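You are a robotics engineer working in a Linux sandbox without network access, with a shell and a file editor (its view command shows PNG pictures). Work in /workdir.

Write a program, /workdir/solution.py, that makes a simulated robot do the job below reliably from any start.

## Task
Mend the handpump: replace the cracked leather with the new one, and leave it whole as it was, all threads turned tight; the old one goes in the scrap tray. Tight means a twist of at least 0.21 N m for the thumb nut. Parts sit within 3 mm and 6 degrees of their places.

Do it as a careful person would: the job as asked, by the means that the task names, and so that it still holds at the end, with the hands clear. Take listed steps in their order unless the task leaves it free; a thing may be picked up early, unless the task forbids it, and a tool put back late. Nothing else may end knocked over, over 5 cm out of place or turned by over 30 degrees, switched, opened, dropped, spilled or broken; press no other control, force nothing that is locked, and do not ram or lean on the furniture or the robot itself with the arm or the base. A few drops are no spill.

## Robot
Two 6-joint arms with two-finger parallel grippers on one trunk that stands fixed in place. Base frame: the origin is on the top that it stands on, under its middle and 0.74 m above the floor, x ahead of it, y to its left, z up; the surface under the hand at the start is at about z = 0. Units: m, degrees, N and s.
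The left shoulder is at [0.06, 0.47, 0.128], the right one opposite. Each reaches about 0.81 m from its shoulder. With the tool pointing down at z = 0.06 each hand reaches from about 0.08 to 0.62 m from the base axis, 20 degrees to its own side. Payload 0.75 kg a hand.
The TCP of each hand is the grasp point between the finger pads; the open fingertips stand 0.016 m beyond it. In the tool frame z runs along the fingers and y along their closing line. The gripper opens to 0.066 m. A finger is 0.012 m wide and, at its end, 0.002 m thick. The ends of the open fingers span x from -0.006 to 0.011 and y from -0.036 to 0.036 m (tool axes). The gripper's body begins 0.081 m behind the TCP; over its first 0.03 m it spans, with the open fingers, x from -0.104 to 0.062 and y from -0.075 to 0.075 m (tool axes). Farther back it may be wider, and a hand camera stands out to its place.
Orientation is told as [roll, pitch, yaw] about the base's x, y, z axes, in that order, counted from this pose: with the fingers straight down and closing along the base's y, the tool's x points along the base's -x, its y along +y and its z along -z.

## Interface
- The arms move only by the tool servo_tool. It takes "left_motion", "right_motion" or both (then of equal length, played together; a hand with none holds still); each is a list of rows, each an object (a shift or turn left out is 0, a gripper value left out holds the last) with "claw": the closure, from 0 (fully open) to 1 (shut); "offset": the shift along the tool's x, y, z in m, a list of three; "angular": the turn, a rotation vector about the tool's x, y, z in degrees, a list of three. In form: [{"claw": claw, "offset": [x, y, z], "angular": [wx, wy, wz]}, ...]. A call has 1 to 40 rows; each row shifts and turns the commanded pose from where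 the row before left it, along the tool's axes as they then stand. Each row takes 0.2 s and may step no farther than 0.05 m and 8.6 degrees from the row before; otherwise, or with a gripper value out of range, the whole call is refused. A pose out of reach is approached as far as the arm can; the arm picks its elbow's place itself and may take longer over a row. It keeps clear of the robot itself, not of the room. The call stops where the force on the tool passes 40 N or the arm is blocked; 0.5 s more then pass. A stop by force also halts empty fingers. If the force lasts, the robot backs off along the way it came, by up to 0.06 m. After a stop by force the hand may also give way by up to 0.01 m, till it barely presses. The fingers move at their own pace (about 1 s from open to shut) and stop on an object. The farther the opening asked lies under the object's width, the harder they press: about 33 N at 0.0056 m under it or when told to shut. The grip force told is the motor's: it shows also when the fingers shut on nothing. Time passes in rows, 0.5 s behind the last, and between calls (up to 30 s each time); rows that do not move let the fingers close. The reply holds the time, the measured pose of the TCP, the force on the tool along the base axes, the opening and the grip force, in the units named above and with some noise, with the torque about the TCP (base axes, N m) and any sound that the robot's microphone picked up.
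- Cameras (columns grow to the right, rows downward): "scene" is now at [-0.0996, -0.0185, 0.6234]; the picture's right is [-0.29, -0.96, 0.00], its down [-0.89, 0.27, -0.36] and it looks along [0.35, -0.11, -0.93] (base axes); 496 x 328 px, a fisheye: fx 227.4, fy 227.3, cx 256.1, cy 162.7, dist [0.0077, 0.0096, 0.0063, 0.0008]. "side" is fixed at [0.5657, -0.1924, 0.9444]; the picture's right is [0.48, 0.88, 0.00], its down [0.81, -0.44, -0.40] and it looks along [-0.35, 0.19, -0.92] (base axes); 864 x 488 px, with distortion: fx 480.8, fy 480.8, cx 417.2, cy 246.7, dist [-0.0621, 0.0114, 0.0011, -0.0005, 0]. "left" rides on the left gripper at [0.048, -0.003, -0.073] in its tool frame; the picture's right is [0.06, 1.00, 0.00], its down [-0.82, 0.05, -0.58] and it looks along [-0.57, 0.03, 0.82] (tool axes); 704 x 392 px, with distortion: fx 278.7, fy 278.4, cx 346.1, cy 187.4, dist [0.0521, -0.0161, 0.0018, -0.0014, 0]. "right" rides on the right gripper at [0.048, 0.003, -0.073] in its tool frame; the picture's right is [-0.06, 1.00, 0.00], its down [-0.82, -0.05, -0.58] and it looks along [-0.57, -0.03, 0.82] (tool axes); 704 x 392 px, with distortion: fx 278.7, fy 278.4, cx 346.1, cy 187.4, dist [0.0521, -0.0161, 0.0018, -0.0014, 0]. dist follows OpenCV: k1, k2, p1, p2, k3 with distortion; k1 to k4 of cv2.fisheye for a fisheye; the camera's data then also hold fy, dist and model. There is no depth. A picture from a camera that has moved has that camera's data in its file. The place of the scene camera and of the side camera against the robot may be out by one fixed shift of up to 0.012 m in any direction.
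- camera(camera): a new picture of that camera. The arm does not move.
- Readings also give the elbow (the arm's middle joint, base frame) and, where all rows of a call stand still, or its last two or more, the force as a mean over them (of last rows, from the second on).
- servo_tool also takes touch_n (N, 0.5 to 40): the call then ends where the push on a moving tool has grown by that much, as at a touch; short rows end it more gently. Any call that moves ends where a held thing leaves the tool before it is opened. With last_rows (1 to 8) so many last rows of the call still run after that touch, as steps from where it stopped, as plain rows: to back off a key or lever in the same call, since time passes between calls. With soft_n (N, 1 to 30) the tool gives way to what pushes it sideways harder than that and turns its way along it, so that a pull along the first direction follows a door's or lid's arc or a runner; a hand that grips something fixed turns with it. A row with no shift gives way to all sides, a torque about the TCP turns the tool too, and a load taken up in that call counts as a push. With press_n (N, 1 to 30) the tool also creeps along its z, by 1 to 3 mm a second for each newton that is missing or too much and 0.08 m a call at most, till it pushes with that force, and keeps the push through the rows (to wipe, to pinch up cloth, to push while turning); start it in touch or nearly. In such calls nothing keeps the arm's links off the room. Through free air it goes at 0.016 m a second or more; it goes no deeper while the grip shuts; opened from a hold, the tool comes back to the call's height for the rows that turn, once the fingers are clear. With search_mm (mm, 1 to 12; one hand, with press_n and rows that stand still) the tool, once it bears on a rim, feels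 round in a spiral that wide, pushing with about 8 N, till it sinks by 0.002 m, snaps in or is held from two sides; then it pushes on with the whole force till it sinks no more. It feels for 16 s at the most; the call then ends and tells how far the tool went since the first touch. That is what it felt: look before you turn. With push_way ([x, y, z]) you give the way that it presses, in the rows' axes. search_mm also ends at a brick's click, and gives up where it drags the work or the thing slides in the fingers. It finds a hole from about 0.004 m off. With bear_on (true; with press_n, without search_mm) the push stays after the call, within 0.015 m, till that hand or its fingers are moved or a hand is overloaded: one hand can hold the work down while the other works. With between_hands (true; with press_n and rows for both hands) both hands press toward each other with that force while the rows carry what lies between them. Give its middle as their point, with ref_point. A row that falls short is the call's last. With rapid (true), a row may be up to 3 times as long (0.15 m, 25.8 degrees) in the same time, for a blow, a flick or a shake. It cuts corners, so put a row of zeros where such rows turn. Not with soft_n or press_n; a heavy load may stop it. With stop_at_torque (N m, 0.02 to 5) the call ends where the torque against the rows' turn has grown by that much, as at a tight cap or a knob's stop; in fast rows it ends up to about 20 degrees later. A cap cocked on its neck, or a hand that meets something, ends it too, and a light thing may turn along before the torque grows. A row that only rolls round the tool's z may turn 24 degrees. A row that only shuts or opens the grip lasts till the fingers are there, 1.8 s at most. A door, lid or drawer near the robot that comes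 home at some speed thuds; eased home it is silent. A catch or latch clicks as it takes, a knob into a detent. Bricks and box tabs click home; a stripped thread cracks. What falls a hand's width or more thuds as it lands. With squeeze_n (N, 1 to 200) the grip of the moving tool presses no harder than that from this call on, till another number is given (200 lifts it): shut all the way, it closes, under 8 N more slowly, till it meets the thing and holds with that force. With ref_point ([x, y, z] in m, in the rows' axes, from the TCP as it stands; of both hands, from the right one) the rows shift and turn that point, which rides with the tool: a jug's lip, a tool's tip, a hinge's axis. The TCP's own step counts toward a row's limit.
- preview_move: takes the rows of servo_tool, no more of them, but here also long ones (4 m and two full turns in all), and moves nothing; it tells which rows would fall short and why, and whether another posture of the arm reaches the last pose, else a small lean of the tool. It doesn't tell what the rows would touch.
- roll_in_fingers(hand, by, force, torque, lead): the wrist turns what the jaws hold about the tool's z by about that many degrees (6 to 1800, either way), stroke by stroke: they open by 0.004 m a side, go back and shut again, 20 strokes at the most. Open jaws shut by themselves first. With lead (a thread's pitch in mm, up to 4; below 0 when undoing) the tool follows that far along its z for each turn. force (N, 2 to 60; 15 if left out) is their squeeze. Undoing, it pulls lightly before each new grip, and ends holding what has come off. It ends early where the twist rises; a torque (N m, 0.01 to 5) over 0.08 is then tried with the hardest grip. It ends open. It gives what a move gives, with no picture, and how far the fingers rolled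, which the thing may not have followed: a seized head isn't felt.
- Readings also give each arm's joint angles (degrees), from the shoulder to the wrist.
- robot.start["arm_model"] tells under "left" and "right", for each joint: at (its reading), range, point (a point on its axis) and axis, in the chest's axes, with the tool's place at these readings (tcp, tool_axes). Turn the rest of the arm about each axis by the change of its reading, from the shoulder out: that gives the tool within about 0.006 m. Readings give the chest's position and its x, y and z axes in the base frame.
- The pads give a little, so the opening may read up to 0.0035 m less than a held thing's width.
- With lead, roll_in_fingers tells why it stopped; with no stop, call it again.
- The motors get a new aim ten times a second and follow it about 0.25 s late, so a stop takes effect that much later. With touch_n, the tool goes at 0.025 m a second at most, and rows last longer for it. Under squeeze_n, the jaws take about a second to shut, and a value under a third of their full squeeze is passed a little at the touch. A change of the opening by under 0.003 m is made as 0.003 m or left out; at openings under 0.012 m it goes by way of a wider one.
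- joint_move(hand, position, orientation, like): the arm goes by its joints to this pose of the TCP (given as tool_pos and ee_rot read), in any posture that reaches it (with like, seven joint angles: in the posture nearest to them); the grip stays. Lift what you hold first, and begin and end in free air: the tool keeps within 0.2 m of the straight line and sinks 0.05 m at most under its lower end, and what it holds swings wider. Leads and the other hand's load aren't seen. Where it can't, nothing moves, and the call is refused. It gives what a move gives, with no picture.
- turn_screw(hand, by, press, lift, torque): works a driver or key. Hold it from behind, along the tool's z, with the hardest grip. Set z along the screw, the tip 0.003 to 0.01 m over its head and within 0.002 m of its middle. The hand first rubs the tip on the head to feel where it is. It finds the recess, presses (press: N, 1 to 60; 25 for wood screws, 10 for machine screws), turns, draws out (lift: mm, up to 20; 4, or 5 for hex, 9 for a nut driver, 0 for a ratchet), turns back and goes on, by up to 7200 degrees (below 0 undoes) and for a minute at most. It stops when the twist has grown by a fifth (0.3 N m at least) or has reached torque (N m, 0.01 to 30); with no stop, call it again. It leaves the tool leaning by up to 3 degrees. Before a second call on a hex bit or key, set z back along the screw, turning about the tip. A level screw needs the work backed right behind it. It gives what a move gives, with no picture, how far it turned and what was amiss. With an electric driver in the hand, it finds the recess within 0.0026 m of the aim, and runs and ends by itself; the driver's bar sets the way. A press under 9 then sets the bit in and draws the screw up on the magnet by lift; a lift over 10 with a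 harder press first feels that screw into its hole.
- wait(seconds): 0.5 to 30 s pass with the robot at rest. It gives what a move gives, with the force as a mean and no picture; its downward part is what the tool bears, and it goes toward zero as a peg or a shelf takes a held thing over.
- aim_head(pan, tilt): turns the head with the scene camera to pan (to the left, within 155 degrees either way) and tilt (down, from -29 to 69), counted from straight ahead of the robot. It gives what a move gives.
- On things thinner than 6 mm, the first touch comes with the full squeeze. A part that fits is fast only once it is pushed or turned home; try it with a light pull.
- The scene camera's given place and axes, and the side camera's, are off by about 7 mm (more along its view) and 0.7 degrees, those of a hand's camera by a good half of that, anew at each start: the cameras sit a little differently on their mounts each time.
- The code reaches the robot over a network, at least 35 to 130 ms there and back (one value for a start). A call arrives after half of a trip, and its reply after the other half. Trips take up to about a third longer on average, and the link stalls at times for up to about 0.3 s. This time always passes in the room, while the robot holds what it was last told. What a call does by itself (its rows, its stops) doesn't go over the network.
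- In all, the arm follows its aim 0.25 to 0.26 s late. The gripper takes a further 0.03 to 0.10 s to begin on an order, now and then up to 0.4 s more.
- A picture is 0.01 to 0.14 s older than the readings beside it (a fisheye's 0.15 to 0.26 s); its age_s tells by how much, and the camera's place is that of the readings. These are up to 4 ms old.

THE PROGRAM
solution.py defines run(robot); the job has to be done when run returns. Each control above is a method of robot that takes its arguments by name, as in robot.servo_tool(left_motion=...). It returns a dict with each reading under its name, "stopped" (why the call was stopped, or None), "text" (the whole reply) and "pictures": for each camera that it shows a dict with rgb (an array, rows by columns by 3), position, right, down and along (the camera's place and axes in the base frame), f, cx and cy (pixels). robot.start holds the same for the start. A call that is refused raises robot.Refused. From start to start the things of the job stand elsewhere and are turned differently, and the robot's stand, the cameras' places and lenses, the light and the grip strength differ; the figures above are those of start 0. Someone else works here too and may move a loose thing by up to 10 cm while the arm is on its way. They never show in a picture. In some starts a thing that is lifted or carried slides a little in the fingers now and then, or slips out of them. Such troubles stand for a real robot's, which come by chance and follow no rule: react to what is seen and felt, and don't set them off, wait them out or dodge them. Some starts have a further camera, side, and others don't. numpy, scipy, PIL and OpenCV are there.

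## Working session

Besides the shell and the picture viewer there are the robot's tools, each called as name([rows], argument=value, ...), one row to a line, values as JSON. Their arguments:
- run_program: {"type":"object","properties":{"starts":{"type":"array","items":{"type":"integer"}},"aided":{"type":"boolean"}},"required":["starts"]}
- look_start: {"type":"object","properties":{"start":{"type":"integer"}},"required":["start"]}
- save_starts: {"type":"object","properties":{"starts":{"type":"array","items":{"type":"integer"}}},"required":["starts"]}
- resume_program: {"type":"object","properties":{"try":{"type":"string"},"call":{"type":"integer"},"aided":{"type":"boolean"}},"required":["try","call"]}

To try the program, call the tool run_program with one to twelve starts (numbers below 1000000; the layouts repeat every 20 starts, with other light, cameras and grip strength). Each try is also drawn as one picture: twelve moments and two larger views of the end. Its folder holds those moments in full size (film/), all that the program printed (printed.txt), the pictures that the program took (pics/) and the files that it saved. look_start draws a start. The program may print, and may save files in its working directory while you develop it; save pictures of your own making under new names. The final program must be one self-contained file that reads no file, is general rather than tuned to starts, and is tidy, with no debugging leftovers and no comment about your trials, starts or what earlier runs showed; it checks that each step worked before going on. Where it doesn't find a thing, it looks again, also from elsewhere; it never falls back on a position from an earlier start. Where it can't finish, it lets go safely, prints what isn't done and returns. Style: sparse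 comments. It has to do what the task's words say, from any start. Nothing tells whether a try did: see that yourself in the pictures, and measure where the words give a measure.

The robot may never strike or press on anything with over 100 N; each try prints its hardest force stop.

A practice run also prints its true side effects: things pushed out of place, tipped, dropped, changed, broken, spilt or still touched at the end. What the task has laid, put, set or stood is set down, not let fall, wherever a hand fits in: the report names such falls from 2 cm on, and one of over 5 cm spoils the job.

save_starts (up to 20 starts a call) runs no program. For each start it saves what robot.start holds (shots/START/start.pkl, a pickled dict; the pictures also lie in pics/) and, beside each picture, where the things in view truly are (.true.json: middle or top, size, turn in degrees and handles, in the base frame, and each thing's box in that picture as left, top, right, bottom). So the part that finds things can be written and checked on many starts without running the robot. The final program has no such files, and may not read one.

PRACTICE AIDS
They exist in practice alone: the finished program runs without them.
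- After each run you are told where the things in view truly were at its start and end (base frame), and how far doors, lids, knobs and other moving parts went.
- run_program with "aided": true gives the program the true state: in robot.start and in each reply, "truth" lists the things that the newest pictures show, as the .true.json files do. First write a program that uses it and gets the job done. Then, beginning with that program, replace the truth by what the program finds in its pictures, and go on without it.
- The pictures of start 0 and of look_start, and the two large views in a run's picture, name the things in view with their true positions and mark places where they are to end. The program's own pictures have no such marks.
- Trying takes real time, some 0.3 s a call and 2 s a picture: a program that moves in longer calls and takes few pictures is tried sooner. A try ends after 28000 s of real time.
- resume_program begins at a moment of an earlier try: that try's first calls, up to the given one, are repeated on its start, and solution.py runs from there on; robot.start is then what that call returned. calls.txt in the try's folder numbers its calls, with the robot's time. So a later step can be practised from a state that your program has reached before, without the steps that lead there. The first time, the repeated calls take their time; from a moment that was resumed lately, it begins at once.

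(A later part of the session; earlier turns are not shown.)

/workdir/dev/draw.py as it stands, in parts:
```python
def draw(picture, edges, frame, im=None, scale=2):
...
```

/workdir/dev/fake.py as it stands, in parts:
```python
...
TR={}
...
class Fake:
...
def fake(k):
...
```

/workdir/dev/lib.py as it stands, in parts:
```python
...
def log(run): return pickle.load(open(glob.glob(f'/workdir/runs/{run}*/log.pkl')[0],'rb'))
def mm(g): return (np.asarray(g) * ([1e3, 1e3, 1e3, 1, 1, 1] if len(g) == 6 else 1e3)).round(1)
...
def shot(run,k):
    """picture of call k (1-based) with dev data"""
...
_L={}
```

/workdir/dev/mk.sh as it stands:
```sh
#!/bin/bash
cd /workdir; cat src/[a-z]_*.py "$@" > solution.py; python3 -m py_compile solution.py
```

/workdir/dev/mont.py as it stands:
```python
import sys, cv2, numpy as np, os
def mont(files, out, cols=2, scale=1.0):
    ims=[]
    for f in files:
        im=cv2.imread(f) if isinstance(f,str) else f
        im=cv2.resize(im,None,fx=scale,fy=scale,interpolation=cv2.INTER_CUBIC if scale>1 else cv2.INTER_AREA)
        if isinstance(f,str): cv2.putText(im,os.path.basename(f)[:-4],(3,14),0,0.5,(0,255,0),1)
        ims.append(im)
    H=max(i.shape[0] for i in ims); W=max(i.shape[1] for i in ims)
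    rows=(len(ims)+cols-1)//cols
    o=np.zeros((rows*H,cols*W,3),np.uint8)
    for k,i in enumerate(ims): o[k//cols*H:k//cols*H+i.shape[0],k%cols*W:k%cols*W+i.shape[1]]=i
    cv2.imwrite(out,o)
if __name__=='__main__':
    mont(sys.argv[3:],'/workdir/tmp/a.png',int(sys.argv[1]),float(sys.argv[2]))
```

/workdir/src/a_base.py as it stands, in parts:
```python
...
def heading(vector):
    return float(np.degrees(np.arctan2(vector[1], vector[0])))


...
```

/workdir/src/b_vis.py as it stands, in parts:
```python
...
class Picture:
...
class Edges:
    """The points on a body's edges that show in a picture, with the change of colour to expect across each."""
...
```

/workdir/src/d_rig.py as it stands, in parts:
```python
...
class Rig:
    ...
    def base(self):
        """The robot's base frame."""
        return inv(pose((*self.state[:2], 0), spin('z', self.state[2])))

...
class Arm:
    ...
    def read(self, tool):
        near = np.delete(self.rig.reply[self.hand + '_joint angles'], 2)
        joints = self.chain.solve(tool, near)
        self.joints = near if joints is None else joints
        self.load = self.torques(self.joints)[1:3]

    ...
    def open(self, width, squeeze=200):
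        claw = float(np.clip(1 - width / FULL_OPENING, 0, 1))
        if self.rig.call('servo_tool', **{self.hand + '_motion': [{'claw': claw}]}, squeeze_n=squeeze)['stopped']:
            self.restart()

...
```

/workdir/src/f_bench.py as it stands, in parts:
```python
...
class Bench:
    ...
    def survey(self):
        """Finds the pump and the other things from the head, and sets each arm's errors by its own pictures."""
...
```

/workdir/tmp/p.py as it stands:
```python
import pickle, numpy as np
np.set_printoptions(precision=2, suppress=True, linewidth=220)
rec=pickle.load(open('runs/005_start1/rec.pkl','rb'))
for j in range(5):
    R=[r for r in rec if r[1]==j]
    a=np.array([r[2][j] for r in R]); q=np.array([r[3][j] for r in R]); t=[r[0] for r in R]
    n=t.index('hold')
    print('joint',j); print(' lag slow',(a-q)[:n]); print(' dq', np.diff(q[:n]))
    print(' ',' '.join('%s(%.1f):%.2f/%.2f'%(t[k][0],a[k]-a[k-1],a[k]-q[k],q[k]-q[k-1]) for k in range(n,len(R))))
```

```bash
cd /workdir && for f in dbg.py ed.py lib.py p.py sum.py tr.sh replay.py fake.py t3.py; do echo "=== $f"; cat dev/$f; done
```

```text
=== dbg.py


# ======== dev only
import pickle, time, os, traceback
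np.set_printoptions(precision=2, suppress=True, linewidth=220)
LOG, TRACE, JOB, DEPTH, LOG0 = [], [], [], [0], []
def mm(g): return (np.asarray(g) * ([1e3, 1e3, 1e3, 1, 1, 1] if len(g) == 6 else 1e3)).round(1)
def note(*a): TRACE.append('#%d %s%s' % (len(LOG), ' ' * DEPTH[0], ' '.join(map(str, a))))
_call = Rig.call
def call(self, name, **kw):
    r = _call(self, name, **kw)
    LOG.append((name, kw, {k: ({c: {a: b for a, b in p.items() if a != 'rgb'} for c, p in v.items()} if k == 'pictures' else v) for k, v in r.items()}))
    if 'text' in r and name != 'camera':
        ex = [l for l in r['text'].split('\n') if not any(l.startswith(k) for k in ('clock', 'left_', 'right_', 'chest', 'head', 'left joints allow', 'right joints allow', 'stops so far'))]
        if ex or r['stopped']: note('!!', name, ' | '.join(ex)[:400])
    return r
Rig.call = call
def truth(name):
    for n, kw, r in LOG[::-1][:3]:
        if r.get('truth'):
            c = [t['centre'] for t in LOG0[0] if 'plunger' in t['name']][0]
            return ' '.join('T%s%s' % (tuple(int(round(x)) for x in 1e3 * np.r_[np.subtract(t['centre'], c)[:2], t['foot_top_z'][0]]), t['tilt'] or '') for t in r['truth'] if name.replace('left ', '').replace('right ', '') in t['name'] and 'foot_top_z' in t)
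def brief(a): return getattr(a, 'name', None) or getattr(a, 'hand', None) or (mm(a[:3, 3]) if getattr(a, 'shape', 0) == (4, 4) else a if isinstance(a, (int, float, str)) else getattr(a, '__name__', ''))
def wrapm(cls, name, after=None, before=True):
    f = getattr(cls, name)
    def g(self, *a, **k):
        n = len(LOG)
        if before: note(name, *map(brief, a), 't=%.0f' % JOB[0].rig.reply['clock']); DEPTH[0] += 1
        try: r = f(self, *a, **k)
        except Trouble as e:
            if before: note('TROUBLE', e)
            raise
        finally: DEPTH[0] -= before
        if after: after(self, r, len(LOG) - n, *a, **k)
        return r
    setattr(cls, name, g)
def st(arm):
    r = arm.rig.reply
    return 'F%s T%s w%.1f g%.0f' % (r[arm.hand + '_wrist_force'], r[arm.hand + '_ft_torque'], arm.opening * 1e3, r[arm.hand + '_grasp_force'])
for n in ('survey', 'seek', 'scan', 'take', 'put', 'carry', 'undo', 'run_down', 'tighten', 'sight_barrel'):
    if hasattr(Job, n): wrapm(Job, n)
wrapm(Job, 'plan', lambda s, r, n, *a: note('plan', r[0].hand, 'lean %.0f' % tilt(r[1])), False)
wrapm(Bench, 'drive', lambda s, r, n, arm, goal: note('drive', arm.hand, n, mm(arm.tool()[:3, 3]), 'miss', mm(gap(arm.frames(goal)[6], arm.tool())[:3]), 'q', arm.joints.round(), 'bias', arm.bias[1:5].round(2), 'drag', arm.drag[1:3].round(2)), False)
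wrapm(Arm, 'settle', lambda s, r, n, goal, *a, point=(0, 0, 0), **k: note('settle', n, mm(gap(goal @ pose(point), s.tool() @ pose(point)))), False)
wrapm(Arm, 'open', lambda s, r, n, w, *a: note('open', w, st(s)), False)
wrapm(Arm, 'twist', lambda s, r, n, w, *a, **k: note('twist %.0f -> %.1f aim %.1f' % (w, s.joints[5] * s.chain.sense, s.aim[5] * s.chain.sense), st(s), r), False)
wrapm(Arm, 'feel_in', lambda s, r, n: note('feel_in at', mm(s.held.pose[:3, 3]), st(s)), False)
wrapm(Arm, 'dip', lambda s, r, n, d: note('dip', n, 'left %.1f' % (1e3 * (s.tool()[2, 3] - d)), 'at', mm(s.held.pose[:3, 3]), st(s)), False)
_push, _move = Arm.push, Arm.move
def push(self, goal, *a, **k):
    rows = []
    def move(s, g, *a, **k):
        r = _move(s, g, *a, **k); e = gap(g, s.tool()) * 1e3
        rows.append('%.1f/%.1f/%.1f/%.0f' % ((s.tool()[2, 3] - goal[2, 3]) * 1e3, -e[2], norm(e[:2]), s.force)); return r
    Arm.move = move
    try: return _push(self, goal, *a, **k)
    finally: Arm.move = _move; note('push h/lag/side/F', *rows)
Arm.push = push
_fit, _learn, _look = Bench.fit, Rig.learn, Bench.study
def fit(self, picture, camera, arm, thing, frame, cover):
    f = _fit(self, picture, camera, arm, thing, frame, cover)
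    p = arm.tool() @ f.frame if thing.holder else f.frame
    note(' fit', thing.name, 's%.2f n%d u%.1f' % (f.support, f.count, f.surprise), 'd', mm(gap(f.frame, frame)), 'at', mm(p[:3, 3]), 'tilt %.1f' % tilt(p), truth(thing.name) or '')
    return f
def learn(self, predict, fit_with, accept):
    def fw(*a):
        f = fit_with(*a); note(' learn', predict.__name__, 's%.2f n%d u%.1f' % (f.support, f.count, f.surprise), mm(gap(f.frame, f.start)), '' if accept(f) else 'NO'); return f
    return _learn(self, predict, fw, accept)
def look(self, picture, arm, *things):
    r = _look(self, picture, arm, *things)
    LOG[-1][2]['dev'] = dict(hand=arm.hand, cam=arm.camera(), mount=arm.mount(), opening=arm.opening, base=self.rig.base(), things=[(t.name, t.pose, t.lost, t.seated, bool(t.holder)) for t in self.things])
    return r
Bench.fit, Rig.learn, Bench.study = fit, learn, look
_init = Job.__init__
def init(self, robot): JOB.append(self); LOG0.append(robot.start.get('truth')); _init(self, robot)
Job.__init__ = init
_run = run
def run(robot):
    try: _run(robot)
    except Exception: note(traceback.format_exc().replace("\n", " | ")[-600:]); print(traceback.format_exc()[-700:])
    finally:
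        open('trace.txt', 'w').write('\n'.join(TRACE) + '\n'); pickle.dump(LOG, open('log.pkl', 'wb'))
        print('calls', len(LOG), 'pictures', sum(n == 'camera' for n, _, _ in LOG), 'cpu %.0f' % time.process_time())
=== ed.py
def sub(f,a,b):
    f='/workdir/src/'+f+'.py'; s=open(f).read(); assert s.count(a)==1,(f,a,s.count(a)); open(f,'w').write(s.replace(a,b))
def between(f,a,z,b):
    """replace from a up to (not including) z; z None = end"""
    f='/workdir/src/'+f+'.py'; s=open(f).read(); assert s.count(a)==1,(f,a,s.count(a)); i=s.index(a); j=len(s) if z is None else s.index(z,i+1); open(f,'w').write(s[:i]+b+s[j:])
=== lib.py
import sys, pickle, json, time, glob, os
for f in sorted(glob.glob('/workdir/src/[a-z]_*.py')): exec(compile(open(f).read(), f, 'exec'))
exec(open('/workdir/dev/draw.py').read())
sys.path.insert(0,'/workdir/dev')
from mont import mont
np.set_printoptions(precision=4, suppress=True, linewidth=170)
def log(run): return pickle.load(open(glob.glob(f'/workdir/runs/{run}*/log.pkl')[0],'rb'))
def mm(g): return (np.asarray(g) * ([1e3, 1e3, 1e3, 1, 1, 1] if len(g) == 6 else 1e3)).round(1)
def view(L,k,tag=None):
    r=L[k][2]; return dict(k=k,pic=Picture(list(r['pictures'].values())[0]),cam=r['cam'].copy(),others=[(finger_shape(r['opening']),inv(r['mount']))],tag=tag)
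def bundle(views, model, D, free, rounds=(6,4,3,2,2,2), prior=0.004, sg=(3,1)):
    D=dict(D); D0=dict(D); sg=np.sqrt(np.diag(spread(*sg)))
    for reach in rounds:
        n=len(free); H=np.eye(n)/prior**2; g=np.array([(D0[k]-D[k])/prior**2 for k in free]); parts=[]; rs=[]
        for v in views:
            S=model(D,v['tag']); Sd=[model({**D,k:D[k]+1e-4},v['tag']) for k in free]
            e=Edges(v['pic'],S,inv(v['cam']),v['others'],3.0)
            def pts(SS):
                P=np.zeros_like(e.points)
                for k in np.unique(e.rows[:,0]).astype(int):
                    m=e.rows[:,0]==k; P[m]=SS[k].at(e.rows[m,1],e.rows[m,2])
                return P
            pr=lambda cam,P:(v['pic'].pixels(apply(inv(cam),P))*e.normals).sum(1)
            b=pr(v['cam'],e.points)
            Jd=np.array([(pr(v['cam'],pts(s))-b)/1e-4 for s in Sd]).T
            Jc=np.array([(pr(nudged(v['cam'],a*sg*.01),e.points)-b)/.01 for a in np.eye(6)]).T
            off,w=e.match(v['pic'],v['pic'].pixels(apply(inv(v['cam']),e.points)),reach)
            w=w/(1+(off/(.35*reach))**2)**2; rs.append(off[w>.2]); v['edges']=e
            A=(Jc.T*w)@Jc+np.eye(6); B=(Jc.T*w)@Jd; a=(Jc.T*w)@off
            H+=(Jd.T*w)@Jd-B.T@np.linalg.solve(A,B); g+=(Jd.T*w)@off-B.T@np.linalg.solve(A,a); parts.append((A,B,a))
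        dd=np.linalg.solve(H,g)
        for k,x in zip(free,dd): D[k]+=x
        for v,(A,B,a) in zip(views,parts): v['cam']=nudged(v['cam'],np.linalg.solve(A,a-B@dd)*sg)
    print('rms',np.concatenate(rs).std().round(3),len(np.concatenate(rs)))
    sd=np.sqrt(np.diag(np.linalg.inv(H)))
    print(', '.join('%s=%.2f(%.2f)'%(k,D[k]*1e3,s*1e3) for k,s in zip(free,sd)))
    return D
def colours(views, model, D):
    """mean picture colour for each colour pair"""
    out={}
    for v in views:
        S=model(D,v['tag']); px=np.stack(np.meshgrid(np.arange(4,700,3.),np.arange(4,388,3.)),-1).reshape(-1,2)
        depth,col,which=cast([(S,inv(v['cam']))]+v['others'],v['pic'].rays(px)); c=v['pic'].colour(px[None])[0]
        for key in np.unique(np.c_[which,col],axis=0):
            m=(np.c_[which,col]==key).all(1)
            if 0<=key[0]<len(S): out.setdefault(tuple(key[1:].astype(int).tolist()),[]).append(np.median(c[m],0))
    names={v:k for k,v in COLOURS.items()}
    for k,c in out.items(): print(names[k],k,np.median(c,0).round(),np.std(c,0).round(),len(c))
def shot(run,k):
    """picture of call k (1-based) with dev data"""
    d=glob.glob(f'/workdir/runs/{run}*/')[0]
    if d not in _L: _L[d]=pickle.load(open(d+'log.pkl','rb'))
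    L=_L[d]; r=L[k-1][2]; cam,p=list(r['pictures'].items())[0]
    n=sum(1 for x in L[:k] if x[0]=='camera')
    f=sorted(x for x in glob.glob(d+'pics/*.png') if not os.path.basename(x).startswith('000'))
    f.sort(key=lambda x:int(os.path.basename(x).split('_')[0]))
    return Picture({**p,'rgb':cv2.imread(f[n-1])[...,::-1]}),r.get('dev')
_L={}
=== p.py
exec(open('/workdir/dev/lib.py').read())
# p.py RUN COLS SCALE k[:crop]...   (env D=1 draws the model)
run,cols,scale=sys.argv[1],int(sys.argv[2]),float(sys.argv[3]); ims=[]
SH={'pump':BASE,'barrel':barrel_shape(0),'left thumb nut':NUT,'right thumb nut':NUT,'weight':WEIGHT,'cracked leather':leather_shape('cracked'),'new leather':leather_shape('leather'),'peg board':PEG_BOARD,'scrap tray':TRAY,'leaflet':LEAFLET}
for a in sys.argv[4:]:
    r=run
    if '/' in a: r,a=a.split('/')
    k,*crop=a.split(':'); pic,dev=shot(r,int(k))
    im=cv2.resize(pic.rgb[...,::-1].copy(),None,fx=2,fy=2,interpolation=cv2.INTER_CUBIC)
    if os.environ.get('D') and dev:
        B=[(SH[n],inv(dev['cam'])@p) for n,p,lost,_,_ in dev['things'] if not lost]+[(finger_shape(dev['opening']),inv(dev['mount']))]
        for i,(S,f) in enumerate(B[:-1]): im=draw(pic,Edges(pic,S,f,B[:i]+B[i+1:]),f,im)
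    if crop: x0,y0,x1,y1=[2*int(c) for c in crop]; im=im[y0:y1,x0:x1].copy()
    im=cv2.resize(im,None,fx=scale/2,fy=scale/2,interpolation=cv2.INTER_AREA); cv2.putText(im,k,(3,14),0,0.5,(0,255,0),1); ims.append(im)
mont(ims,'/workdir/tmp/a.png',cols,1.0)
=== sum.py
import sys,re,glob
for pat in sys.argv[1:]:
  for d in sorted(glob.glob(f'/workdir/runs/{pat}*/')):
    T=open(d+'trace.txt').read().split('\n'); out=[]; cur=None; seen=set(); extra=[]
    for l in T:
        m=re.match(r'#(\d+) +(\S+) ?(.*)',l)
        if not m: continue
        n,k,r=m.groups()
        if k=='TROUBLE' and n not in seen: seen.add(n); extra.append(f'#{n} {r[4:44]}')
        if k=='feel_in': extra.append(f'#{n} feel '+re.sub(r' +',' ',r.split('F')[0][3:]).strip())
        if k=='tighten': cur=[r[0].upper()+'#'+n]; out.append(cur)
        elif k in('undo','carry','run_down'): cur=None
        elif k=='twist' and cur is not None:
            a=float(r.split()[2]); t=float(re.search(r'T\[.*?, .*?, (.*?)\]',r).group(1)); g=float(re.search(r' g(-?\d+)',r).group(1))
            if g>10: cur.append((a,t))
    print(d.split('/')[-2],'|'.join(extra))
    print('    ',' '.join('%s:%.0f°,%s'%(c[0],sum(max(b[0]-a[0],0) for a,b in zip(c[1:],c[2:])),'/'.join('%.0f'%(100*t) for a,t in c[1:][-4:-1])) for c in out))
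=== tr.sh
#!/bin/bash
# tr.sh RUN FROM TO [grep -v pattern]
awk -v a=$2 -v b=$3 '{n=substr($1,2)+0; if(n>=a&&n<=b) print}' /workdir/runs/$1*/trace.txt | grep -Ev "${4:-^$}" | sed -E 's/\[ +/[/g; s/ +\]/]/g; s/([0-9.]) +/\1 /g; s/\. / /g; s/\.\]/]/g; s/, None\)/)/g' | cut -c1-${W:-200}
=== replay.py
import pickle,sys,glob
run,a,b,name=sys.argv[1],int(sys.argv[2]),int(sys.argv[3]),sys.argv[4]
L=pickle.load(open(glob.glob(f'/workdir/runs/{run}*/log.pkl')[0],'rb'))
calls=[(k,L[k-1][0],L[k-1][1]) for k in range(a+1,b+1)]
open('/workdir/solution.py','w').write(f'''CALLS={calls!r}
def run(robot):
    for k,n,kw in CALLS:
        r=getattr(robot,n)(**kw)
        if n=='camera': continue
        p=robot.camera(camera='scene')
        print(k,n,r['clock'],r['stopped'],[(t['centre'],t.get('tilt'),t.get('yaw')) for t in p['truth'] if {name!r} in t['name']])
''')
=== fake.py
exec(open('/workdir/dev/lib.py').read())
TR={}
for s in range(20):
    T={}
    for f in glob.glob(f'/workdir/shots/{s}/pics/*.true.json'):
        for t in json.load(open(f))['things']: T[t['name']]=t
    TR[s]=T
class Fake:
    Refused=ValueError
    def __init__(s,k): s.start=pickle.load(open(f'/workdir/shots/{k}/start.pkl','rb'))
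class OV:
    grid=np.array([[[9,9,0.]]])
    def layer(s,*a): return np.zeros((1,1))
def fake(k):
    j=Job(Fake(k)); T=TR[k]
    j.rig.state[:2]=T['pump plunger']['centre'][:2]; B=j.rig.base()
    for th,n,y0 in ((j.tray,'scrap tray',0),(j.pegs,'peg board',0),(j.leaflet,'handpump leaflet',90)):
        if n not in T: print('missing',n); T[n]=dict(centre=[.13,-.13] if 'tray' in n else T['new leather']['centre'],yaw=0)
        th.frame=B@pose((*T[n]['centre'][:2],0),spin('z',T[n]['yaw']+y0)); th.lost=False
    j.leather.frame=j.pegs.frame@pose(.02*Z); j.leather.lost=False; j.overview=OV()
    for a in j.arms: a.joints=a.home.copy(); a.seat=pose((.048,0,-.073),np.array([[0,1,0],[-.82,0,-.57],[-.57,0,.82]]).T)
    return j
=== t3.py
exec(open('/workdir/dev/fake.py').read())
for k in map(int,sys.argv[1:]):
    j=fake(k); out='%2d '%k; t0=time.time(); slow=0
    out+=' '.join('%s'%[j.astride(a,n,0,0)[0] for a in j.arms] for n in j.nuts)
    steps=[(j.nuts[0],ASIDE),(j.nuts[1],ASIDE),(j.barrel,ASIDE),(j.weight,ASIDE),(j.cracked,j.tray),(j.leather,j.seats[j.cracked]),(j.weight,j.seats[j.weight]),(j.barrel,j.seats[j.barrel])]+[(n,shifted(j.seats[n],.008*Z)) for n in j.nuts]
    for n in j.nuts: n.frame=shifted(n.frame,.008*Z)
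    for th,goal in steps:
        try:
            t1=time.time()
            arm,grip=j.plan(th,goal); pts=j.obstacles(th); sp=Space(arm,pts,th.grip.opening)
            rise=j.hover(th,th.frame,pts); s0=sp.rate(j.grasp(th,grip),rise)
            s1,place=j.best_place(sp,th,grip,j.places(th,goal)); slow=max(slow,time.time()-t1)
            arm.joints=arm.home.copy(); q=arm.joints_for(shifted(th.frame@grip,rise*Z))
            r0=Space(arm,j.obstacles(),th.grip.opening).route(q); arm.joints=q
            th.frame=inv(grip); th.holder=arm
            r1=Space(arm,pts,th.grip.width,th).route(arm.joints_for(shifted(place,j.hover(th,place,pts)*Z)@grip))
            th.holder=None; th.frame=place
            out+='|%s%s%d %.0f/%.0f r%d,%d c%.0f'%(th.name[:2],arm.hand[0].upper(),tilt(grip),s0,s1,len(r0),len(r1),1e3*min(c for _,c in r0+r1))
            if goal is ASIDE: out+=' @%.2f,%.2f'%tuple(place[:2,3])
        except Trouble as e: out+='|FAIL '+str(e); th.holder=None; th.lost=True
    print(out,'%.0fs max %.0f'%(time.time()-t0,slow),flush=True)
```

```bash
cd /workdir && dev/mk.sh dev/dbg.py && cat runs/019_start13/printed.txt | head -30; W=170 dev/tr.sh 019_start13 0 140 'settle|learn mount' | head -90
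```

```text
Trying again: the scrap tray was not found
Trying again: the scrap tray was not found
Trying again: the scrap tray was not found
Trying again: the scrap tray was not found
Trying again: the scrap tray was not found
Trying again: the scrap tray was not found
Stopped: the scrap tray was not found. Not done: find the scrap tray; take off the left thumb nut; take off the right thumb nut; lift off the barrel; take off the weight; lay the cracked leather in the tray; fit the new leather; put the weight back; put the barrel back; screw on the left thumb nut; screw on the right thumb nut; tighten the thumb nuts
calls 737 pictures 190 cpu 180
#0 survey t=0
#3 open 0.066 F[-1.0, -0.4, 0.6] T[-0.02, 0.14, -0.01] w66.0 g0
#8 open 0.066 F[0.5, -0.2, 0.1] T[-0.07, 0.07, -0.03] w66.0 g0
#14 fit pump s0.66 n148 u0.5 d [1.1 1.6 0 -0.1 0 0.5] at [315.1 -10.4 -1] tilt 0.1 T(-21, 0, 30) T(201, -296, 0)
#14 fit leaflet s0.40 n52 u0.9 d [-1.9 -4.7 0 0 -0 -0.3] at [171.1 -438.7 0] tilt 0.0 T(201, -296, 0)
#14 fit leaflet s0.22 n29 u0.6 d [-2.1 0.2 -0.1 -0 -0 2.5] at [218.9 -301.8 -0.1] tilt 0.0 T(201, -296, 0)
#14 fit leaflet s0.35 n52 u1.1 d [-3.3 -5.6 0 0.1 -0 -0.5] at [49.7 -367.6 0] tilt 0.1 T(201, -296, 0)
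#14 fit scrap tray s0.27 n9 u0.2 d [0.9 -0.7 0 0 -0 0.4] at [311.8 543.4 0] tilt 0.0 T(2, -378, 0)
#14 fit scrap tray s0.29 n14 u0.1 d [0 -0.4 0 -0 0 0.1] at [161 -140.3 0] tilt 0.0 T(2, -378, 0)
#14 fit scrap tray s0.33 n14 u0.1 d [-0.2 0.2 -0 -0 -0 -0.5] at [226.8 -127.7 -0] tilt 0.0 T(2, -378, 0)
#14 fit peg board s0.72 n17 u0.2 d [1.2 0.3 0 -0 0 0.1] at [-23.8 -223.6 0] tilt 0.0 T(-25, -222, 0)
#16 drive right 2 [-60.2 -48.9 280.9] miss [-0.1 0.2 0.6] q [66 14 60 -4 96 25] bias [0.18 0.06 -0.16 0.03] drag [0.86 0.43]
#17 learn camera s0.73 n331 u1.7 [-16 -4.5 4.5 3.2 -1.2 -0.6] 
#19 drive right 2 [-0.7 -78.1 289.1] miss [0.1 -0.8 0.2] q [52 20 52 7 100 -47] bias [0.15 0.09 -0.08 0.07] drag [0.85 0.42]
#20 learn camera s0.80 n307 u1.5 [1.1 -0.4 -1.2 -0 -0.2 -0.1] 
#22 drive right 2 [-88.1 -416.8 321.3] miss [-0.6 0.1 -0.9] q [16 -29 100 -0 110 16] bias [0.15 0.17 0.05 0.1] drag [0.85 0.46]
#24 drive left 2 [-63.4 43.5 273.6] miss [0.9 1.5 0.8] q [66 19 55 -4 96 26] bias [0.03 0.16 0.04 0.03] drag [0.84 0.35]
#25 learn camera s0.73 n318 u2.6 [11.4 7.8 9.3 -1.3 3.3 1.1] 
#27 drive left 2 [15.1 82.5 285.3] miss [0.3 0.2 -0.6] q [52 22 49 8 101 -45] bias [0.05 0.16 -0 0.05] drag [0.85 0.35]
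#28 learn camera s0.72 n259 u0.8 [-0.3 0.4 -1 -0.1 -0 0.1] 
#28 seek new leather t=52
#28 seek peg board t=52
#28 scan peg board  1 t=52
#30 drive left 2 [-83 417.3 321.2] miss [0.1 -0.2 -1.4] q [15 -30 100 -0 110 15] bias [0.14 0.23 0 0.08] drag [0.81 0.39]
#35 drive right 5 [-65.3 -236.7 205] miss [0.5 -0.4 -1] q [48 -8 104 -0 87 27] bias [0.03 0.25 0.08 0.06] drag [0.67 0.42]
#36 learn camera s0.35 n86 u1.3 [2.7 0.5 0.1 -0.1 -0.1 -0] NO
#36 fit peg board s0.40 n42 u0.9 d [-2.9 -0.3 -0.2 0.2 -0.3 -3.3] at [-26.7 -223.9 -0.2] tilt 0.3 T(-25, -222, 0)
#36 fit peg board s0.70 n63 u0.8 d [1.6 -0.9 -0.8 0.2 0.4 -3.3] at [-28.2 -221.5 -0.8] tilt 0.5 T(-25, -222, 0)
#37 learn camera s0.35 n86 u1.4 [2.8 0.6 0.1 -0.1 -0.1 -0.1] NO
#37 fit new leather s0.86 n30 u0.1 d [-0.2 0 -0.1 0 -0 -0] at [-28.3 -221.6 19.1] tilt 0.0 T(-25, -222, 20)
#37 seek scrap tray t=70
#37 scan scrap tray  1 t=70
#41 drive right 4 [-91.2 -416.3 320] miss [0.4 0.5 -0.1] q [16 -30 100 -0 110 16] bias [0.04 0.14 0.08 -0.01] drag [0.66 0.4]
#43 drive left 2 [228.4 505.9 209] miss [0.8 0.8 0.4] q [-2 19 69 -7 82 17] bias [0.12 0.23 0.06 -0.04] drag [0.8 0.39]
#44 learn camera s0.00 n0 u0.0 [0 0 0 0 0 0] NO
#44 fit scrap tray s0.10 n23 u0.7 d [0.6 -1.2 0 -0 -0 4.9] at [312.5 542.2 0] tilt 0.0 T(2, -378, 0)
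#44 fit scrap tray s0.19 n36 u1.1 d [3.9 -0.7 0.4 0.1 0.5 2.1] at [336.7 551.6 0.4] tilt 0.5 T(2, -378, 0)
#44 fit scrap tray s0.03 n6 u0.7 d [-0.5 0.1 0 -0.1 -0.1 5.1] at [308.4 495.4 0] tilt 0.1 T(2, -378, 0)
#46 drive left 2 [-82.2 417 319.8] miss [-0.7 0.1 0.4] q [16 -29 100 -0 110 16] bias [0.09 0.22 0.17 0.03] drag [0.81 0.38]
#49 fit scrap tray s0.25 n8 u0.5 d [1.4 -2.2 -0 0 0 -0.5] at [313.2 528.5 -0] tilt 0.0 T(2, -378, 0)
#49 fit scrap tray s0.26 n12 u0.1 d [0.1 -0.2 0 -0 0 -0.5] at [149.9 -153.5 0] tilt 0.0 T(2, -378, 0)
#49 fit scrap tray s0.23 n8 u0.2 d [-1.2 0.2 -0 0 -0 -0.5] at [250.6 -153 -0] tilt 0.0 T(2, -378, 0)
#49 scan scrap tray  2 t=94
#51 drive left 2 [231.1 492.2 209.2] miss [-0.5 -0.4 0.3] q [-0 19 69 -7 82 19] bias [0.1 0.17 0.15 0.15] drag [0.82 0.41]
#52 learn camera s0.00 n0 u0.0 [0 0 0 0 0 0] NO
#52 fit scrap tray s0.11 n23 u1.2 d [0.4 -1.6 -0 0.1 -0 8.9] at [312.3 541.7 -0] tilt 0.1 T(2, -378, 0)
#52 fit scrap tray s0.12 n22 u0.8 d [-1.4 1.6 0.1 -0 -0.2 4.9] at [326.9 563.2 0.1] tilt 0.2 T(2, -378, 0)
#52 fit scrap tray s0.02 n4 u1.2 d [-3.4 -0.5 -0.3 -0.1 -0.3 6.1] at [309.9 501.1 -0.3] tilt 0.4 T(2, -378, 0)
#54 drive left 2 [239.3 580.9 210.5] miss [0.9 0.6 -0.9] q [-15 27 56 5 90 -56] bias [0.13 0.2 0.18 0.01] drag [0.84 0.38]
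#55 learn camera s0.00 n0 u0.0 [0 0 0 0 0 0] NO
#55 fit scrap tray s0.12 n24 u1.6 d [5.3 2.4 0.1 -0.1 0.4 4.5] at [317.2 545.7 0.1] tilt 0.4 T(2, -378, 0)
#55 fit scrap tray s0.15 n28 u1.2 d [-0.2 -3.9 0.1 0.4 -0 -5.4] at [334 509.6 0.1] tilt 0.4 T(2, -378, 0)
#55 fit scrap tray s0.05 n11 u0.4 d [0.5 1.2 -0 0 -0 -2.3] at [289.7 559.7 -0] tilt 0.1 T(2, -378, 0)
#55 scan scrap tray  2 t=108
#57 drive left 2 [-82.8 417.5 320.1] miss [-0.1 -0.4 0.1] q [16 -30 100 -0 110 16] bias [0.21 0.14 0.22 0.12] drag [0.79 0.35]
#59 drive right 2 [101.1 -170 230.1] miss [-0 0.8 -2.1] q [39 27 52 -0 104 17] bias [0.17 0.11 0.08 0.02] drag [0.74 0.42]
#60 learn camera s0.79 n95 u1.3 [1.6 1.5 -0.8 -0.1 0.1 -0.1] 
#60 fit scrap tray s0.00 n0 u0.0 d [0 0 0 0 0 0] at [311.8 543.4 0] tilt 0.0 T(2, -378, 0)
#60 fit scrap tray s0.19 n43 u2.7 d [-2.3 -7 -0.2 0.6 -0.4 -15.8] at [147.6 -139.4 -0.2] tilt 0.7 T(2, -378, 0)
#60 fit scrap tray s0.10 n18 u1.4 d [1.3 -4.1 -0.3 0.1 0.1 -7.2] at [253.3 -73.6 -0.3] tilt 0.2 T(2, -378, 0)
#60 fit scrap tray s0.14 n31 u0.5 d [-1.3 -1.4 0 0.1 -0.2 -1] at [154.6 -196.8 0] tilt 0.2 T(2, -378, 0)
#62 drive right 2 [141.1 -204 229.4] miss [-0 1.9 -2.3] q [33 30 46 -0 106 -48] bias [0.36 -0.01 0.08 0.07] drag [0.84 0.48]
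#63 learn camera s0.43 n78 u1.0 [0.5 0.4 -0.4 -0.1 -0.1 -0] NO
#63 fit scrap tray s0.00 n0 u0.0 d [0 -0 -0 0 -0 0] at [311.8 543.4 0] tilt 0.0 T(2, -378, 0)
#63 fit scrap tray s0.10 n18 u0.9 d [0.9 0 -0 -0 0.1 -6.7] at [159.8 -102.4 -0] tilt 0.1 T(2, -378, 0)
#63 fit scrap tray s0.15 n32 u1.7 d [-0.7 -0.1 -0 -0.1 -0.1 13.8] at [161.3 -198.6 -0] tilt 0.1 T(2, -378, 0)
#63 fit scrap tray s0.09 n15 u0.6 d [0.6 -2.2 -0.2 0.2 -0.1 -0.8] at [192.5 -50.7 -0.2] tilt 0.2 T(2, -378, 0)
#63 scan scrap tray  2 t=133
#65 drive right 2 [202.5 -227 220.3] miss [1.1 -3.3 -3.8] q [25 33 44 6 97 -36] bias [0.48 0.09 0.06 0.12] drag [0.91 0.43]
#66 learn camera s0.60 n120 u0.7 [0.4 0.3 -0.4 -0.1 -0 -0.1] 
#66 fit scrap tray s0.05 n3 u0.1 d [0.2 0.2 0.2 -0 0.1 -0.4] at [312 543.6 0.2] tilt 0.1 T(2, -378, 0)
#66 fit scrap tray s0.20 n41 u1.5 d [-4.9 1.6 -0.8 -0.2 -0.9 -2.4] at [164.7 -118.4 -0.8] tilt 0.9 T(2, -378, 0)
#66 fit scrap tray s0.02 n3 u1.5 d [-4.7 1.6 -0.7 -0.3 -0.5 5.6] at [362.9 -259.4 -0.7] tilt 0.6 T(2, -378, 0)
#66 fit scrap tray s0.12 n21 u1.4 d [-3.4 4.2 0.6 0 -0.1 -2.2] at [181.2 -175.8 0.6] tilt 0.2 T(2, -378, 0)
#68 drive right 2 [161.2 -151.4 213.9] miss [-0.7 0.5 2.2] q [39 35 41 -6 99 36] bias [0.39 0.08 -0.04 0.12] drag [0.86 0.43]
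#69 learn camera s0.00 n0 u0.0 [0 0 0 0 0 0] NO
#69 fit scrap tray s0.00 n0 u0.0 d [0 0 0 0 0 0] at [311.8 543.4 0] tilt 0.0 T(2, -378, 0)
#69 fit scrap tray s0.12 n27 u0.6 d [-1.7 1.2 -0 0.1 -0.2 1.1] at [221.9 -100.8 -0] tilt 0.2 T(2, -378, 0)
#69 fit scrap tray s0.05 n9 u0.5 d [0.3 1.7 0.1 -0 0.1 -0.7] at [286.9 -97.3 0.1] tilt 0.1 T(2, -378, 0)
#69 fit scrap tray s0.18 n35 u0.6 d [-2.2 0.7 -0.4 0 0.1 -1.6] at [206.4 -263.3 -0.4] tilt 0.1 T(2, -378, 0)
#71 drive right 2 [-86.4 -416.7 319.7] miss [-1.4 0.1 1.1] q [15 -29 100 -0 110 15] bias [0.29 0.05 -0 0.2] drag [0.92 0.42]
#74 fit scrap tray s0.24 n7 u0.1 d [0.4 -0.6 -0 0 0 0.1] at [318.6 529.8 -0] tilt 0.0 T(2, -378, 0)
#74 fit scrap tray s0.26 n13 u0.2 d [-0.6 0.8 -0 -0 -0 0.2] at [173.6 -158.8 -0] tilt 0.0 T(2, -378, 0)
#74 fit scrap tray s0.11 n2 u0.0 d [0.1 -0 0 -0 -0 0] at [270.3 -159.6 0] tilt 0.0 T(2, -378, 0)
#74 scan scrap tray  2 t=156
#76 drive left 2 [235.2 493.7 209.3] miss [0.7 -0.5 0.3] q [-0 21 65 -7 83 19] bias [0.12 0.28 0.16 -0.14] drag [0.74 0.27]
#77 learn camera s0.00 n0 u0.0 [0 0 0 0 0 0] NO
#77 fit scrap tray s0.13 n25 u2.0 d [-0.4 -1.7 0 0.1 -0.1 15.5] at [311.4 541.6 0] tilt 0.1 T(2, -378, 0)
#77 fit scrap tray s0.16 n30 u1.5 d [5.4 0.4 0.6 -0.1 0.4 2.8] at [330 563.2 0.6] tilt 0.4 T(2, -378, 0)
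#77 fit scrap tray s0.03 n6 u1.3 d [-3.5 -0.4 -0.3 -0.1 -0.2 7] at [306.1 502.3 -0.3] tilt 0.3 T(2, -378, 0)
```

```bash
cd /workdir && python3 dev/p.py 019_start13 2 1.3 14 49 74 36 && ls runs/019_start13/pics | head
```

```text
000_left.json
000_left.png
000_right.json
000_right.png
000_scene.json
000_scene.png
000_side.json
000_side.png
004_left.json
004_left.png
```

View /workdir/tmp/a.png

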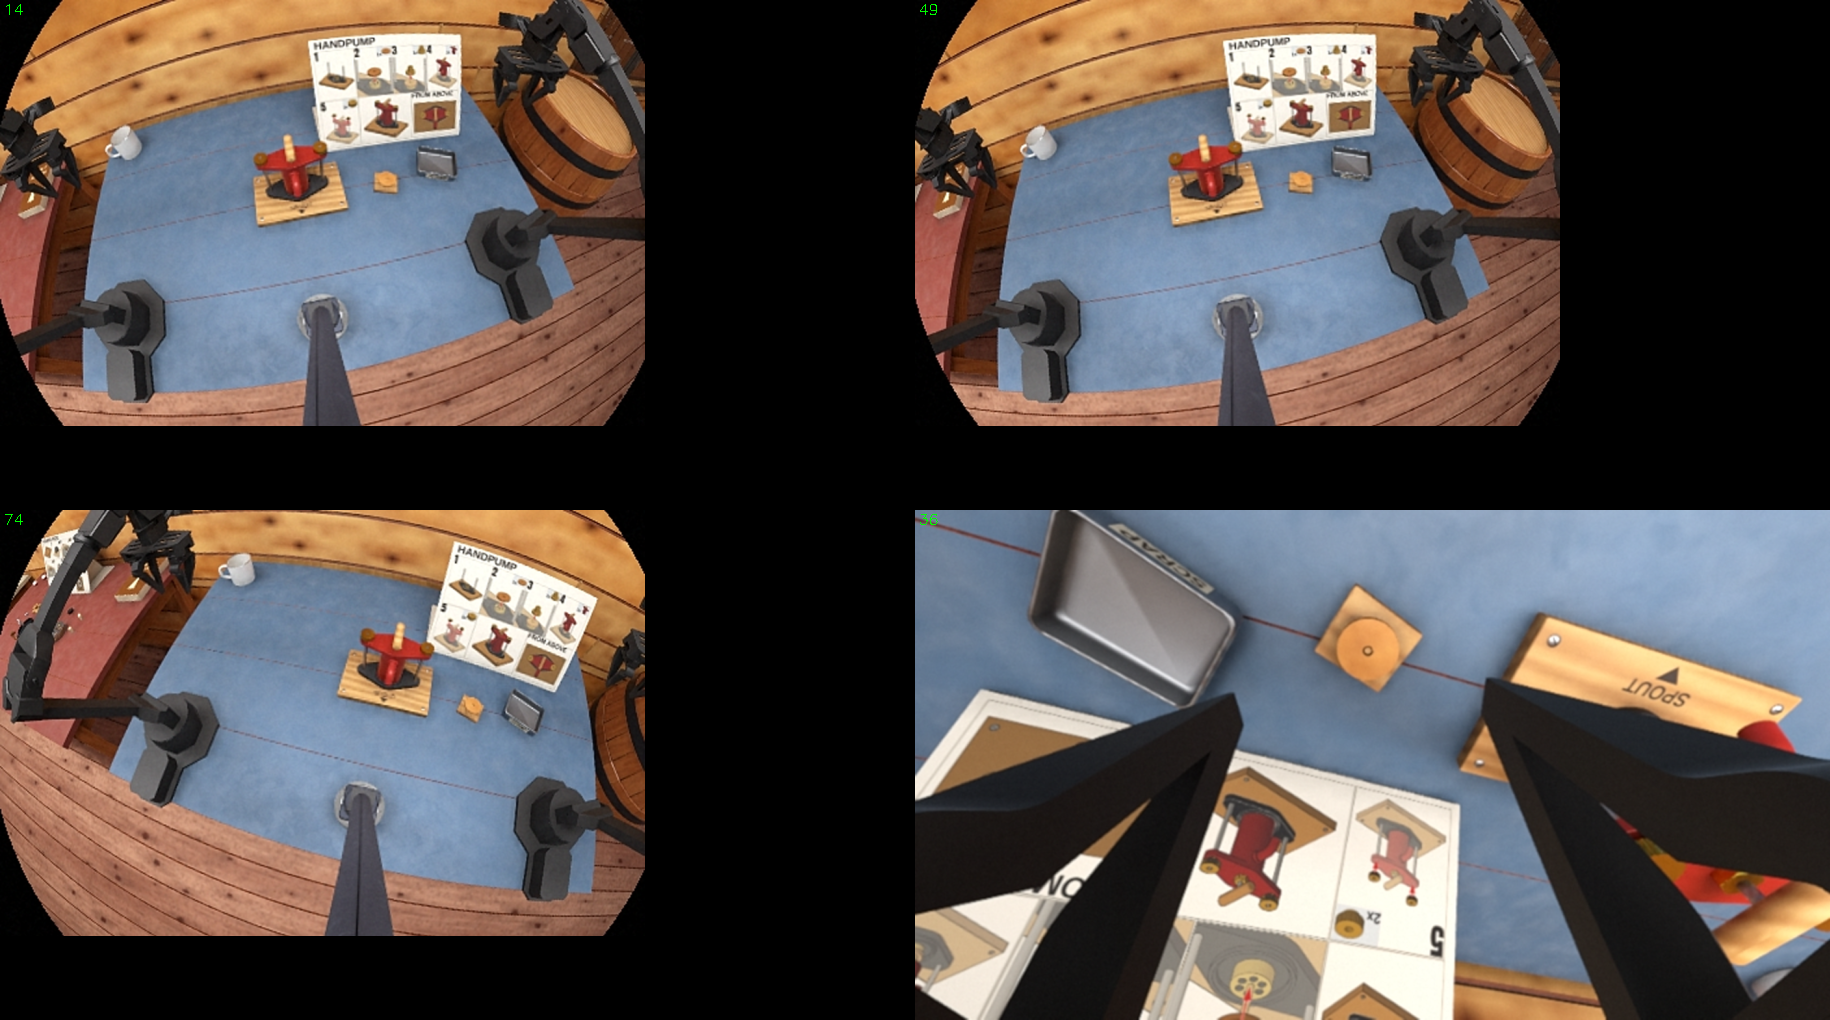

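```bash
cd /workdir && cat > dev/h1.py <<'E'
exec(open('/workdir/dev/lib.py').read())
# collect the first head picture of each run with truth
out={}
for d in sorted(glob.glob('/workdir/runs/*/log.pkl')):
    run=d.split('/')[-2]; L=pickle.load(open(d,'rb'))
    ks=[k for k,(n,kw,r) in enumerate(L) if n=='camera' and kw['camera']=='scene']
    if not ks or ks[0]>20: continue
    r=L[ks[0]][2]
    if not r.get('truth'): continue
    s=int(run.split('start')[1])
    try: pic,_=shot(run,ks[0]+1)
    except Exception as e: print(run,e); continue
    _L.clear()
    out[s]=(run,ks[0]+1,{**r['pictures']['scene'],'rgb':pic.rgb},{t['name']:t for t in r['truth']})
pickle.dump(out,open('/workdir/tmp/heads.pkl','wb'))
for s,v in sorted(out.items()):
    t=v[3].get('handpump leaflet'); print(s,v[0],v[1],t and {k:t[k] for k in t if k in('centre','size','yaw')})
E
python3 dev/h1.py; cat dev/draw.py
```

```text
0 018_start0 14 None
1 014_start1 14 {'centre': [0.452, -0.259, 0.133], 'size': [0.42, 0.193, 0.265], 'yaw': -97.0}
2 018_start2 14 {'centre': [0.44, -0.199, 0.133], 'size': [0.42, 0.193, 0.265], 'yaw': -104.0}
3 019_start3 14 None
4 018_start4 14 {'centre': [0.486, -0.3, 0.133], 'size': [0.42, 0.193, 0.265], 'yaw': -80.0}
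5 019_start5 14 None
6 019_start6 14 None
9 018_start9 14 None
10 018_start10 14 {'centre': [0.575, -0.299, 0.133], 'size': [0.42, 0.193, 0.265], 'yaw': -96.0}
12 018_start12 14 {'centre': [0.507, -0.144, 0.133], 'size': [0.42, 0.193, 0.265], 'yaw': -98.0}
13 019_start13 14 {'centre': [0.526, -0.296, 0.133], 'size': [0.42, 0.193, 0.265], 'yaw': -91.0}
15 019_start15 14 {'centre': [0.398, -0.128, 0.133], 'size': [0.42, 0.193, 0.265], 'yaw': -77.0}
18 019_start18 14 {'centre': [0.436, -0.113, 0.133], 'size': [0.42, 0.193, 0.265], 'yaw': -95.0}
19 019_start19 14 {'centre': [0.55, -0.206, 0.133], 'size': [0.42, 0.193, 0.265], 'yaw': -86.0}
21 019_start21 14 {'centre': [0.452, -0.259, 0.133], 'size': [0.42, 0.193, 0.265], 'yaw': -97.0}
100 009_start100 9 None
101 009_start101 9 {'centre': [0.452, -0.259, 0.133], 'size': [0.42, 0.193, 0.265], 'yaw': -97.0}
102 009_start102 9 {'centre': [0.44, -0.199, 0.133], 'size': [0.42, 0.193, 0.265], 'yaw': -104.0}
103 009_start103 9 None
104 009_start104 9 {'centre': [0.486, -0.3, 0.133], 'size': [0.42, 0.193, 0.265], 'yaw': -80.0}
105 009_start105 9 None
106 009_start106 9 None
107 009_start107 9 {'centre': [0.515, -0.185, 0.133], 'size': [0.42, 0.193, 0.265], 'yaw': -105.0}
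108 009_start108 9 {'centre': [0.501, -0.259, 0.133], 'size': [0.42, 0.193, 0.265], 'yaw': -86.0}
109 009_start109 9 None
def draw(picture, edges, frame, im=None, scale=2):
    if im is None:
        im = cv2.resize(picture.rgb[..., ::-1].copy(), None, fx=scale, fy=scale, interpolation=cv2.INTER_CUBIC)
    if len(edges.points):
        px = picture.pixels(apply(frame, edges.points))
        off, w = edges.match(picture, px, 3)
        for p, o, k in zip(px, off, w):
            c = (0, 255, 0) if k > 0.3 and abs(o) < 0.7 else (255, 0, 255) if k > 0.3 else (255, 255, 0)
            cv2.circle(im, tuple(np.round(((p + 0.5) * scale - 0.5) * 16).astype(int)), 14, c, -1, cv2.LINE_AA, 4)
    return im
```

```bash
cd /workdir && cat > dev/h2.py <<'E'
exec(open('/workdir/dev/fake.py').read())
H=pickle.load(open('/workdir/tmp/heads.pkl','rb')); ims=[]
for s,(run,k,p,T) in sorted(H.items()):
    if len(sys.argv)>1 and str(s) not in sys.argv[1:]: continue
    j=Job(Fake(s%20)); pic=Picture(p); t0=time.time()
    j.head_picture=lambda view: pic
    j.sight_pump=lambda arm: None
    j.sight_fingers=lambda arm: None
    j.rig.call=lambda *a,**k: None
    for a in j.arms: a.anchor=a.open=a.move=lambda *x: None
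    j.survey(); B=inv(j.rig.base()); out='%3d'%s
    im=cv2.resize(pic.rgb[...,::-1].copy(),None,fx=2,fy=2,interpolation=cv2.INTER_CUBIC); cam=j.rig.base()@pic.told
    for th,n,y0,per in ((j.base,'pump plunger',0,360),(j.leaflet,'handpump leaflet',90,360),(j.tray,'scrap tray',0,180),(j.pegs,'new leather',0,90)):
        t=T.get(n) or TR[s%20].get(n); f=B@th.frame
        if th.lost: out+=' | %s LOST %s'%(n[-7:],t and t['centre'][:2]); continue
        im=draw(pic,Edges(pic,th.solids,inv(cam)@th.frame,[]),inv(cam)@th.frame,im)
        if not t: out+=' | %s at %s ???'%(n[-7:],mm(f[:2,3])); continue
        out+=' | %s %s %s'%(n[-7:],mm(f[:2,3]-t['centre'][:2]).round().astype(int),'%.0f'%((heading(f[:,0])-t['yaw']-y0+per/2)%per-per/2) if th in(j.leaflet,j.tray) else '')
    print(out,'%.0fs'%(time.time()-t0),flush=True); cv2.putText(im,str(s),(5,40),0,1.4,(0,255,0),3); ims.append(im[:480,150:850])
mont(ims[:12],'/workdir/tmp/a.png',4,0.68)
E
python3 dev/h2.py
```

```text
  0 | plunger [ 8 -2]  | leaflet [22 -4] -170 | ap tray [  6 -10] -5 | leather [4 0]  3s
  1 | plunger [14 -6]  | leaflet [ 13 -12] 0 | ap tray [  5 -15] 7 | leather [ 14 -14]  3s
  2 | plunger [8 3]  | leaflet [33  0] 1 | ap tray [11 -4] 6 | leather [10  2]  3s
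  3 | plunger [17  6]  | leaflet [27  4] 0 | ap tray [13 -3] -14 | leather [21  3]  3s
  4 | plunger [-3 -2]  | leaflet [-15   2] 4 | ap tray [-16 -16] -8 | leather [-13  -4]  3s
  5 | plunger [8 4]  | leaflet [26  2] 0 | ap tray [6 2] 8 | leather [10  4]  3s
  6 | plunger [15  7]  | leaflet [17  6] 2 | ap tray [ 8 -3] 12 | leather [18  5]  3s
  9 | plunger [2 6]  | leaflet [43 -3] 179 | ap tray [-5 -1] 34 | leather [0 8]  3s
 10 | plunger [5 1]  | leaflet [6 1] 0 | ap tray [ 4 -9] 11 | leather [6 0]  3s
 12 | plunger [3 3]  | leaflet [4 1] -0 | ap tray [  2 -12] 24 | leather [ 3 -1]  3s
 13 | plunger [-10 -10]  | leaflet [ -36 -152] -119 | ap tray [295 914] -38 | leather [ -7 -12]  3s
 15 | plunger [15 -8]  | leaflet [35 -6] -1 | ap tray [ 14 -11] 82 | leather [14 -9]  3s
 18 | plunger [ 7 -1]  | leaflet [ 9 -6] 3 | ap tray [  4 -26] 6 | leather [ 8 -5]  3s
 19 | plunger [ 2 -5]  | leaflet [ 5 -4] 1 | ap tray [ 8 -8] 65 | leather [ 4 -9]  3s
 21 | plunger [0 4]  | leaflet [3 3] 1 | ap tray [-3 -2] -5 | leather [2 4]  3s
100 | plunger [15 -4]  | leaflet [ 18 -10] 8 | ap tray [ 15 -17] -4 | leather [12 -4]  3s
101 | plunger [ 2 24]  | leaflet [ 0 20] 9 | ap tray [ 1 10] -22 | leather [ 3 24]  3s
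102 | plunger [ 8 -4]  | leaflet [22 -8] -1 | ap tray [ 5 -7] 6 | leather [ 7 -4]  3s
103 | plunger [  4 -11]  | leaflet [ 12 -13] -5 | ap tray at [ 129.5 -135.2] ??? | leather [  6 -13]  3s
104 | plunger [15  8]  | leaflet [24  7] 1 | ap tray [21 -5] -5 | leather [18  5]  3s
105 | plunger [-13  -5]  | leaflet [  5 -11] 1 | ap tray [-14 -14] 5 | leather [-17  -7]  3s
106 | plunger [26 -1]  | leaflet [24 -5] 8 | ap tray [ 27 -15] 12 | leather [29 -4]  3s
107 | plunger [13 -5]  | leaflet [21 -8] 1 | ap tray [ 17 -18] -20 | leather [13 -8]  3s
108 | plunger [1 8]  | leaflet [2 8] -0 | ap tray [-11  -1] -1 | leather [2 5]  3s
109 | plunger [10  9]  | leaflet [13  2] -0 | ap tray [12 -4] 35 | leather [15  7]  3s
```

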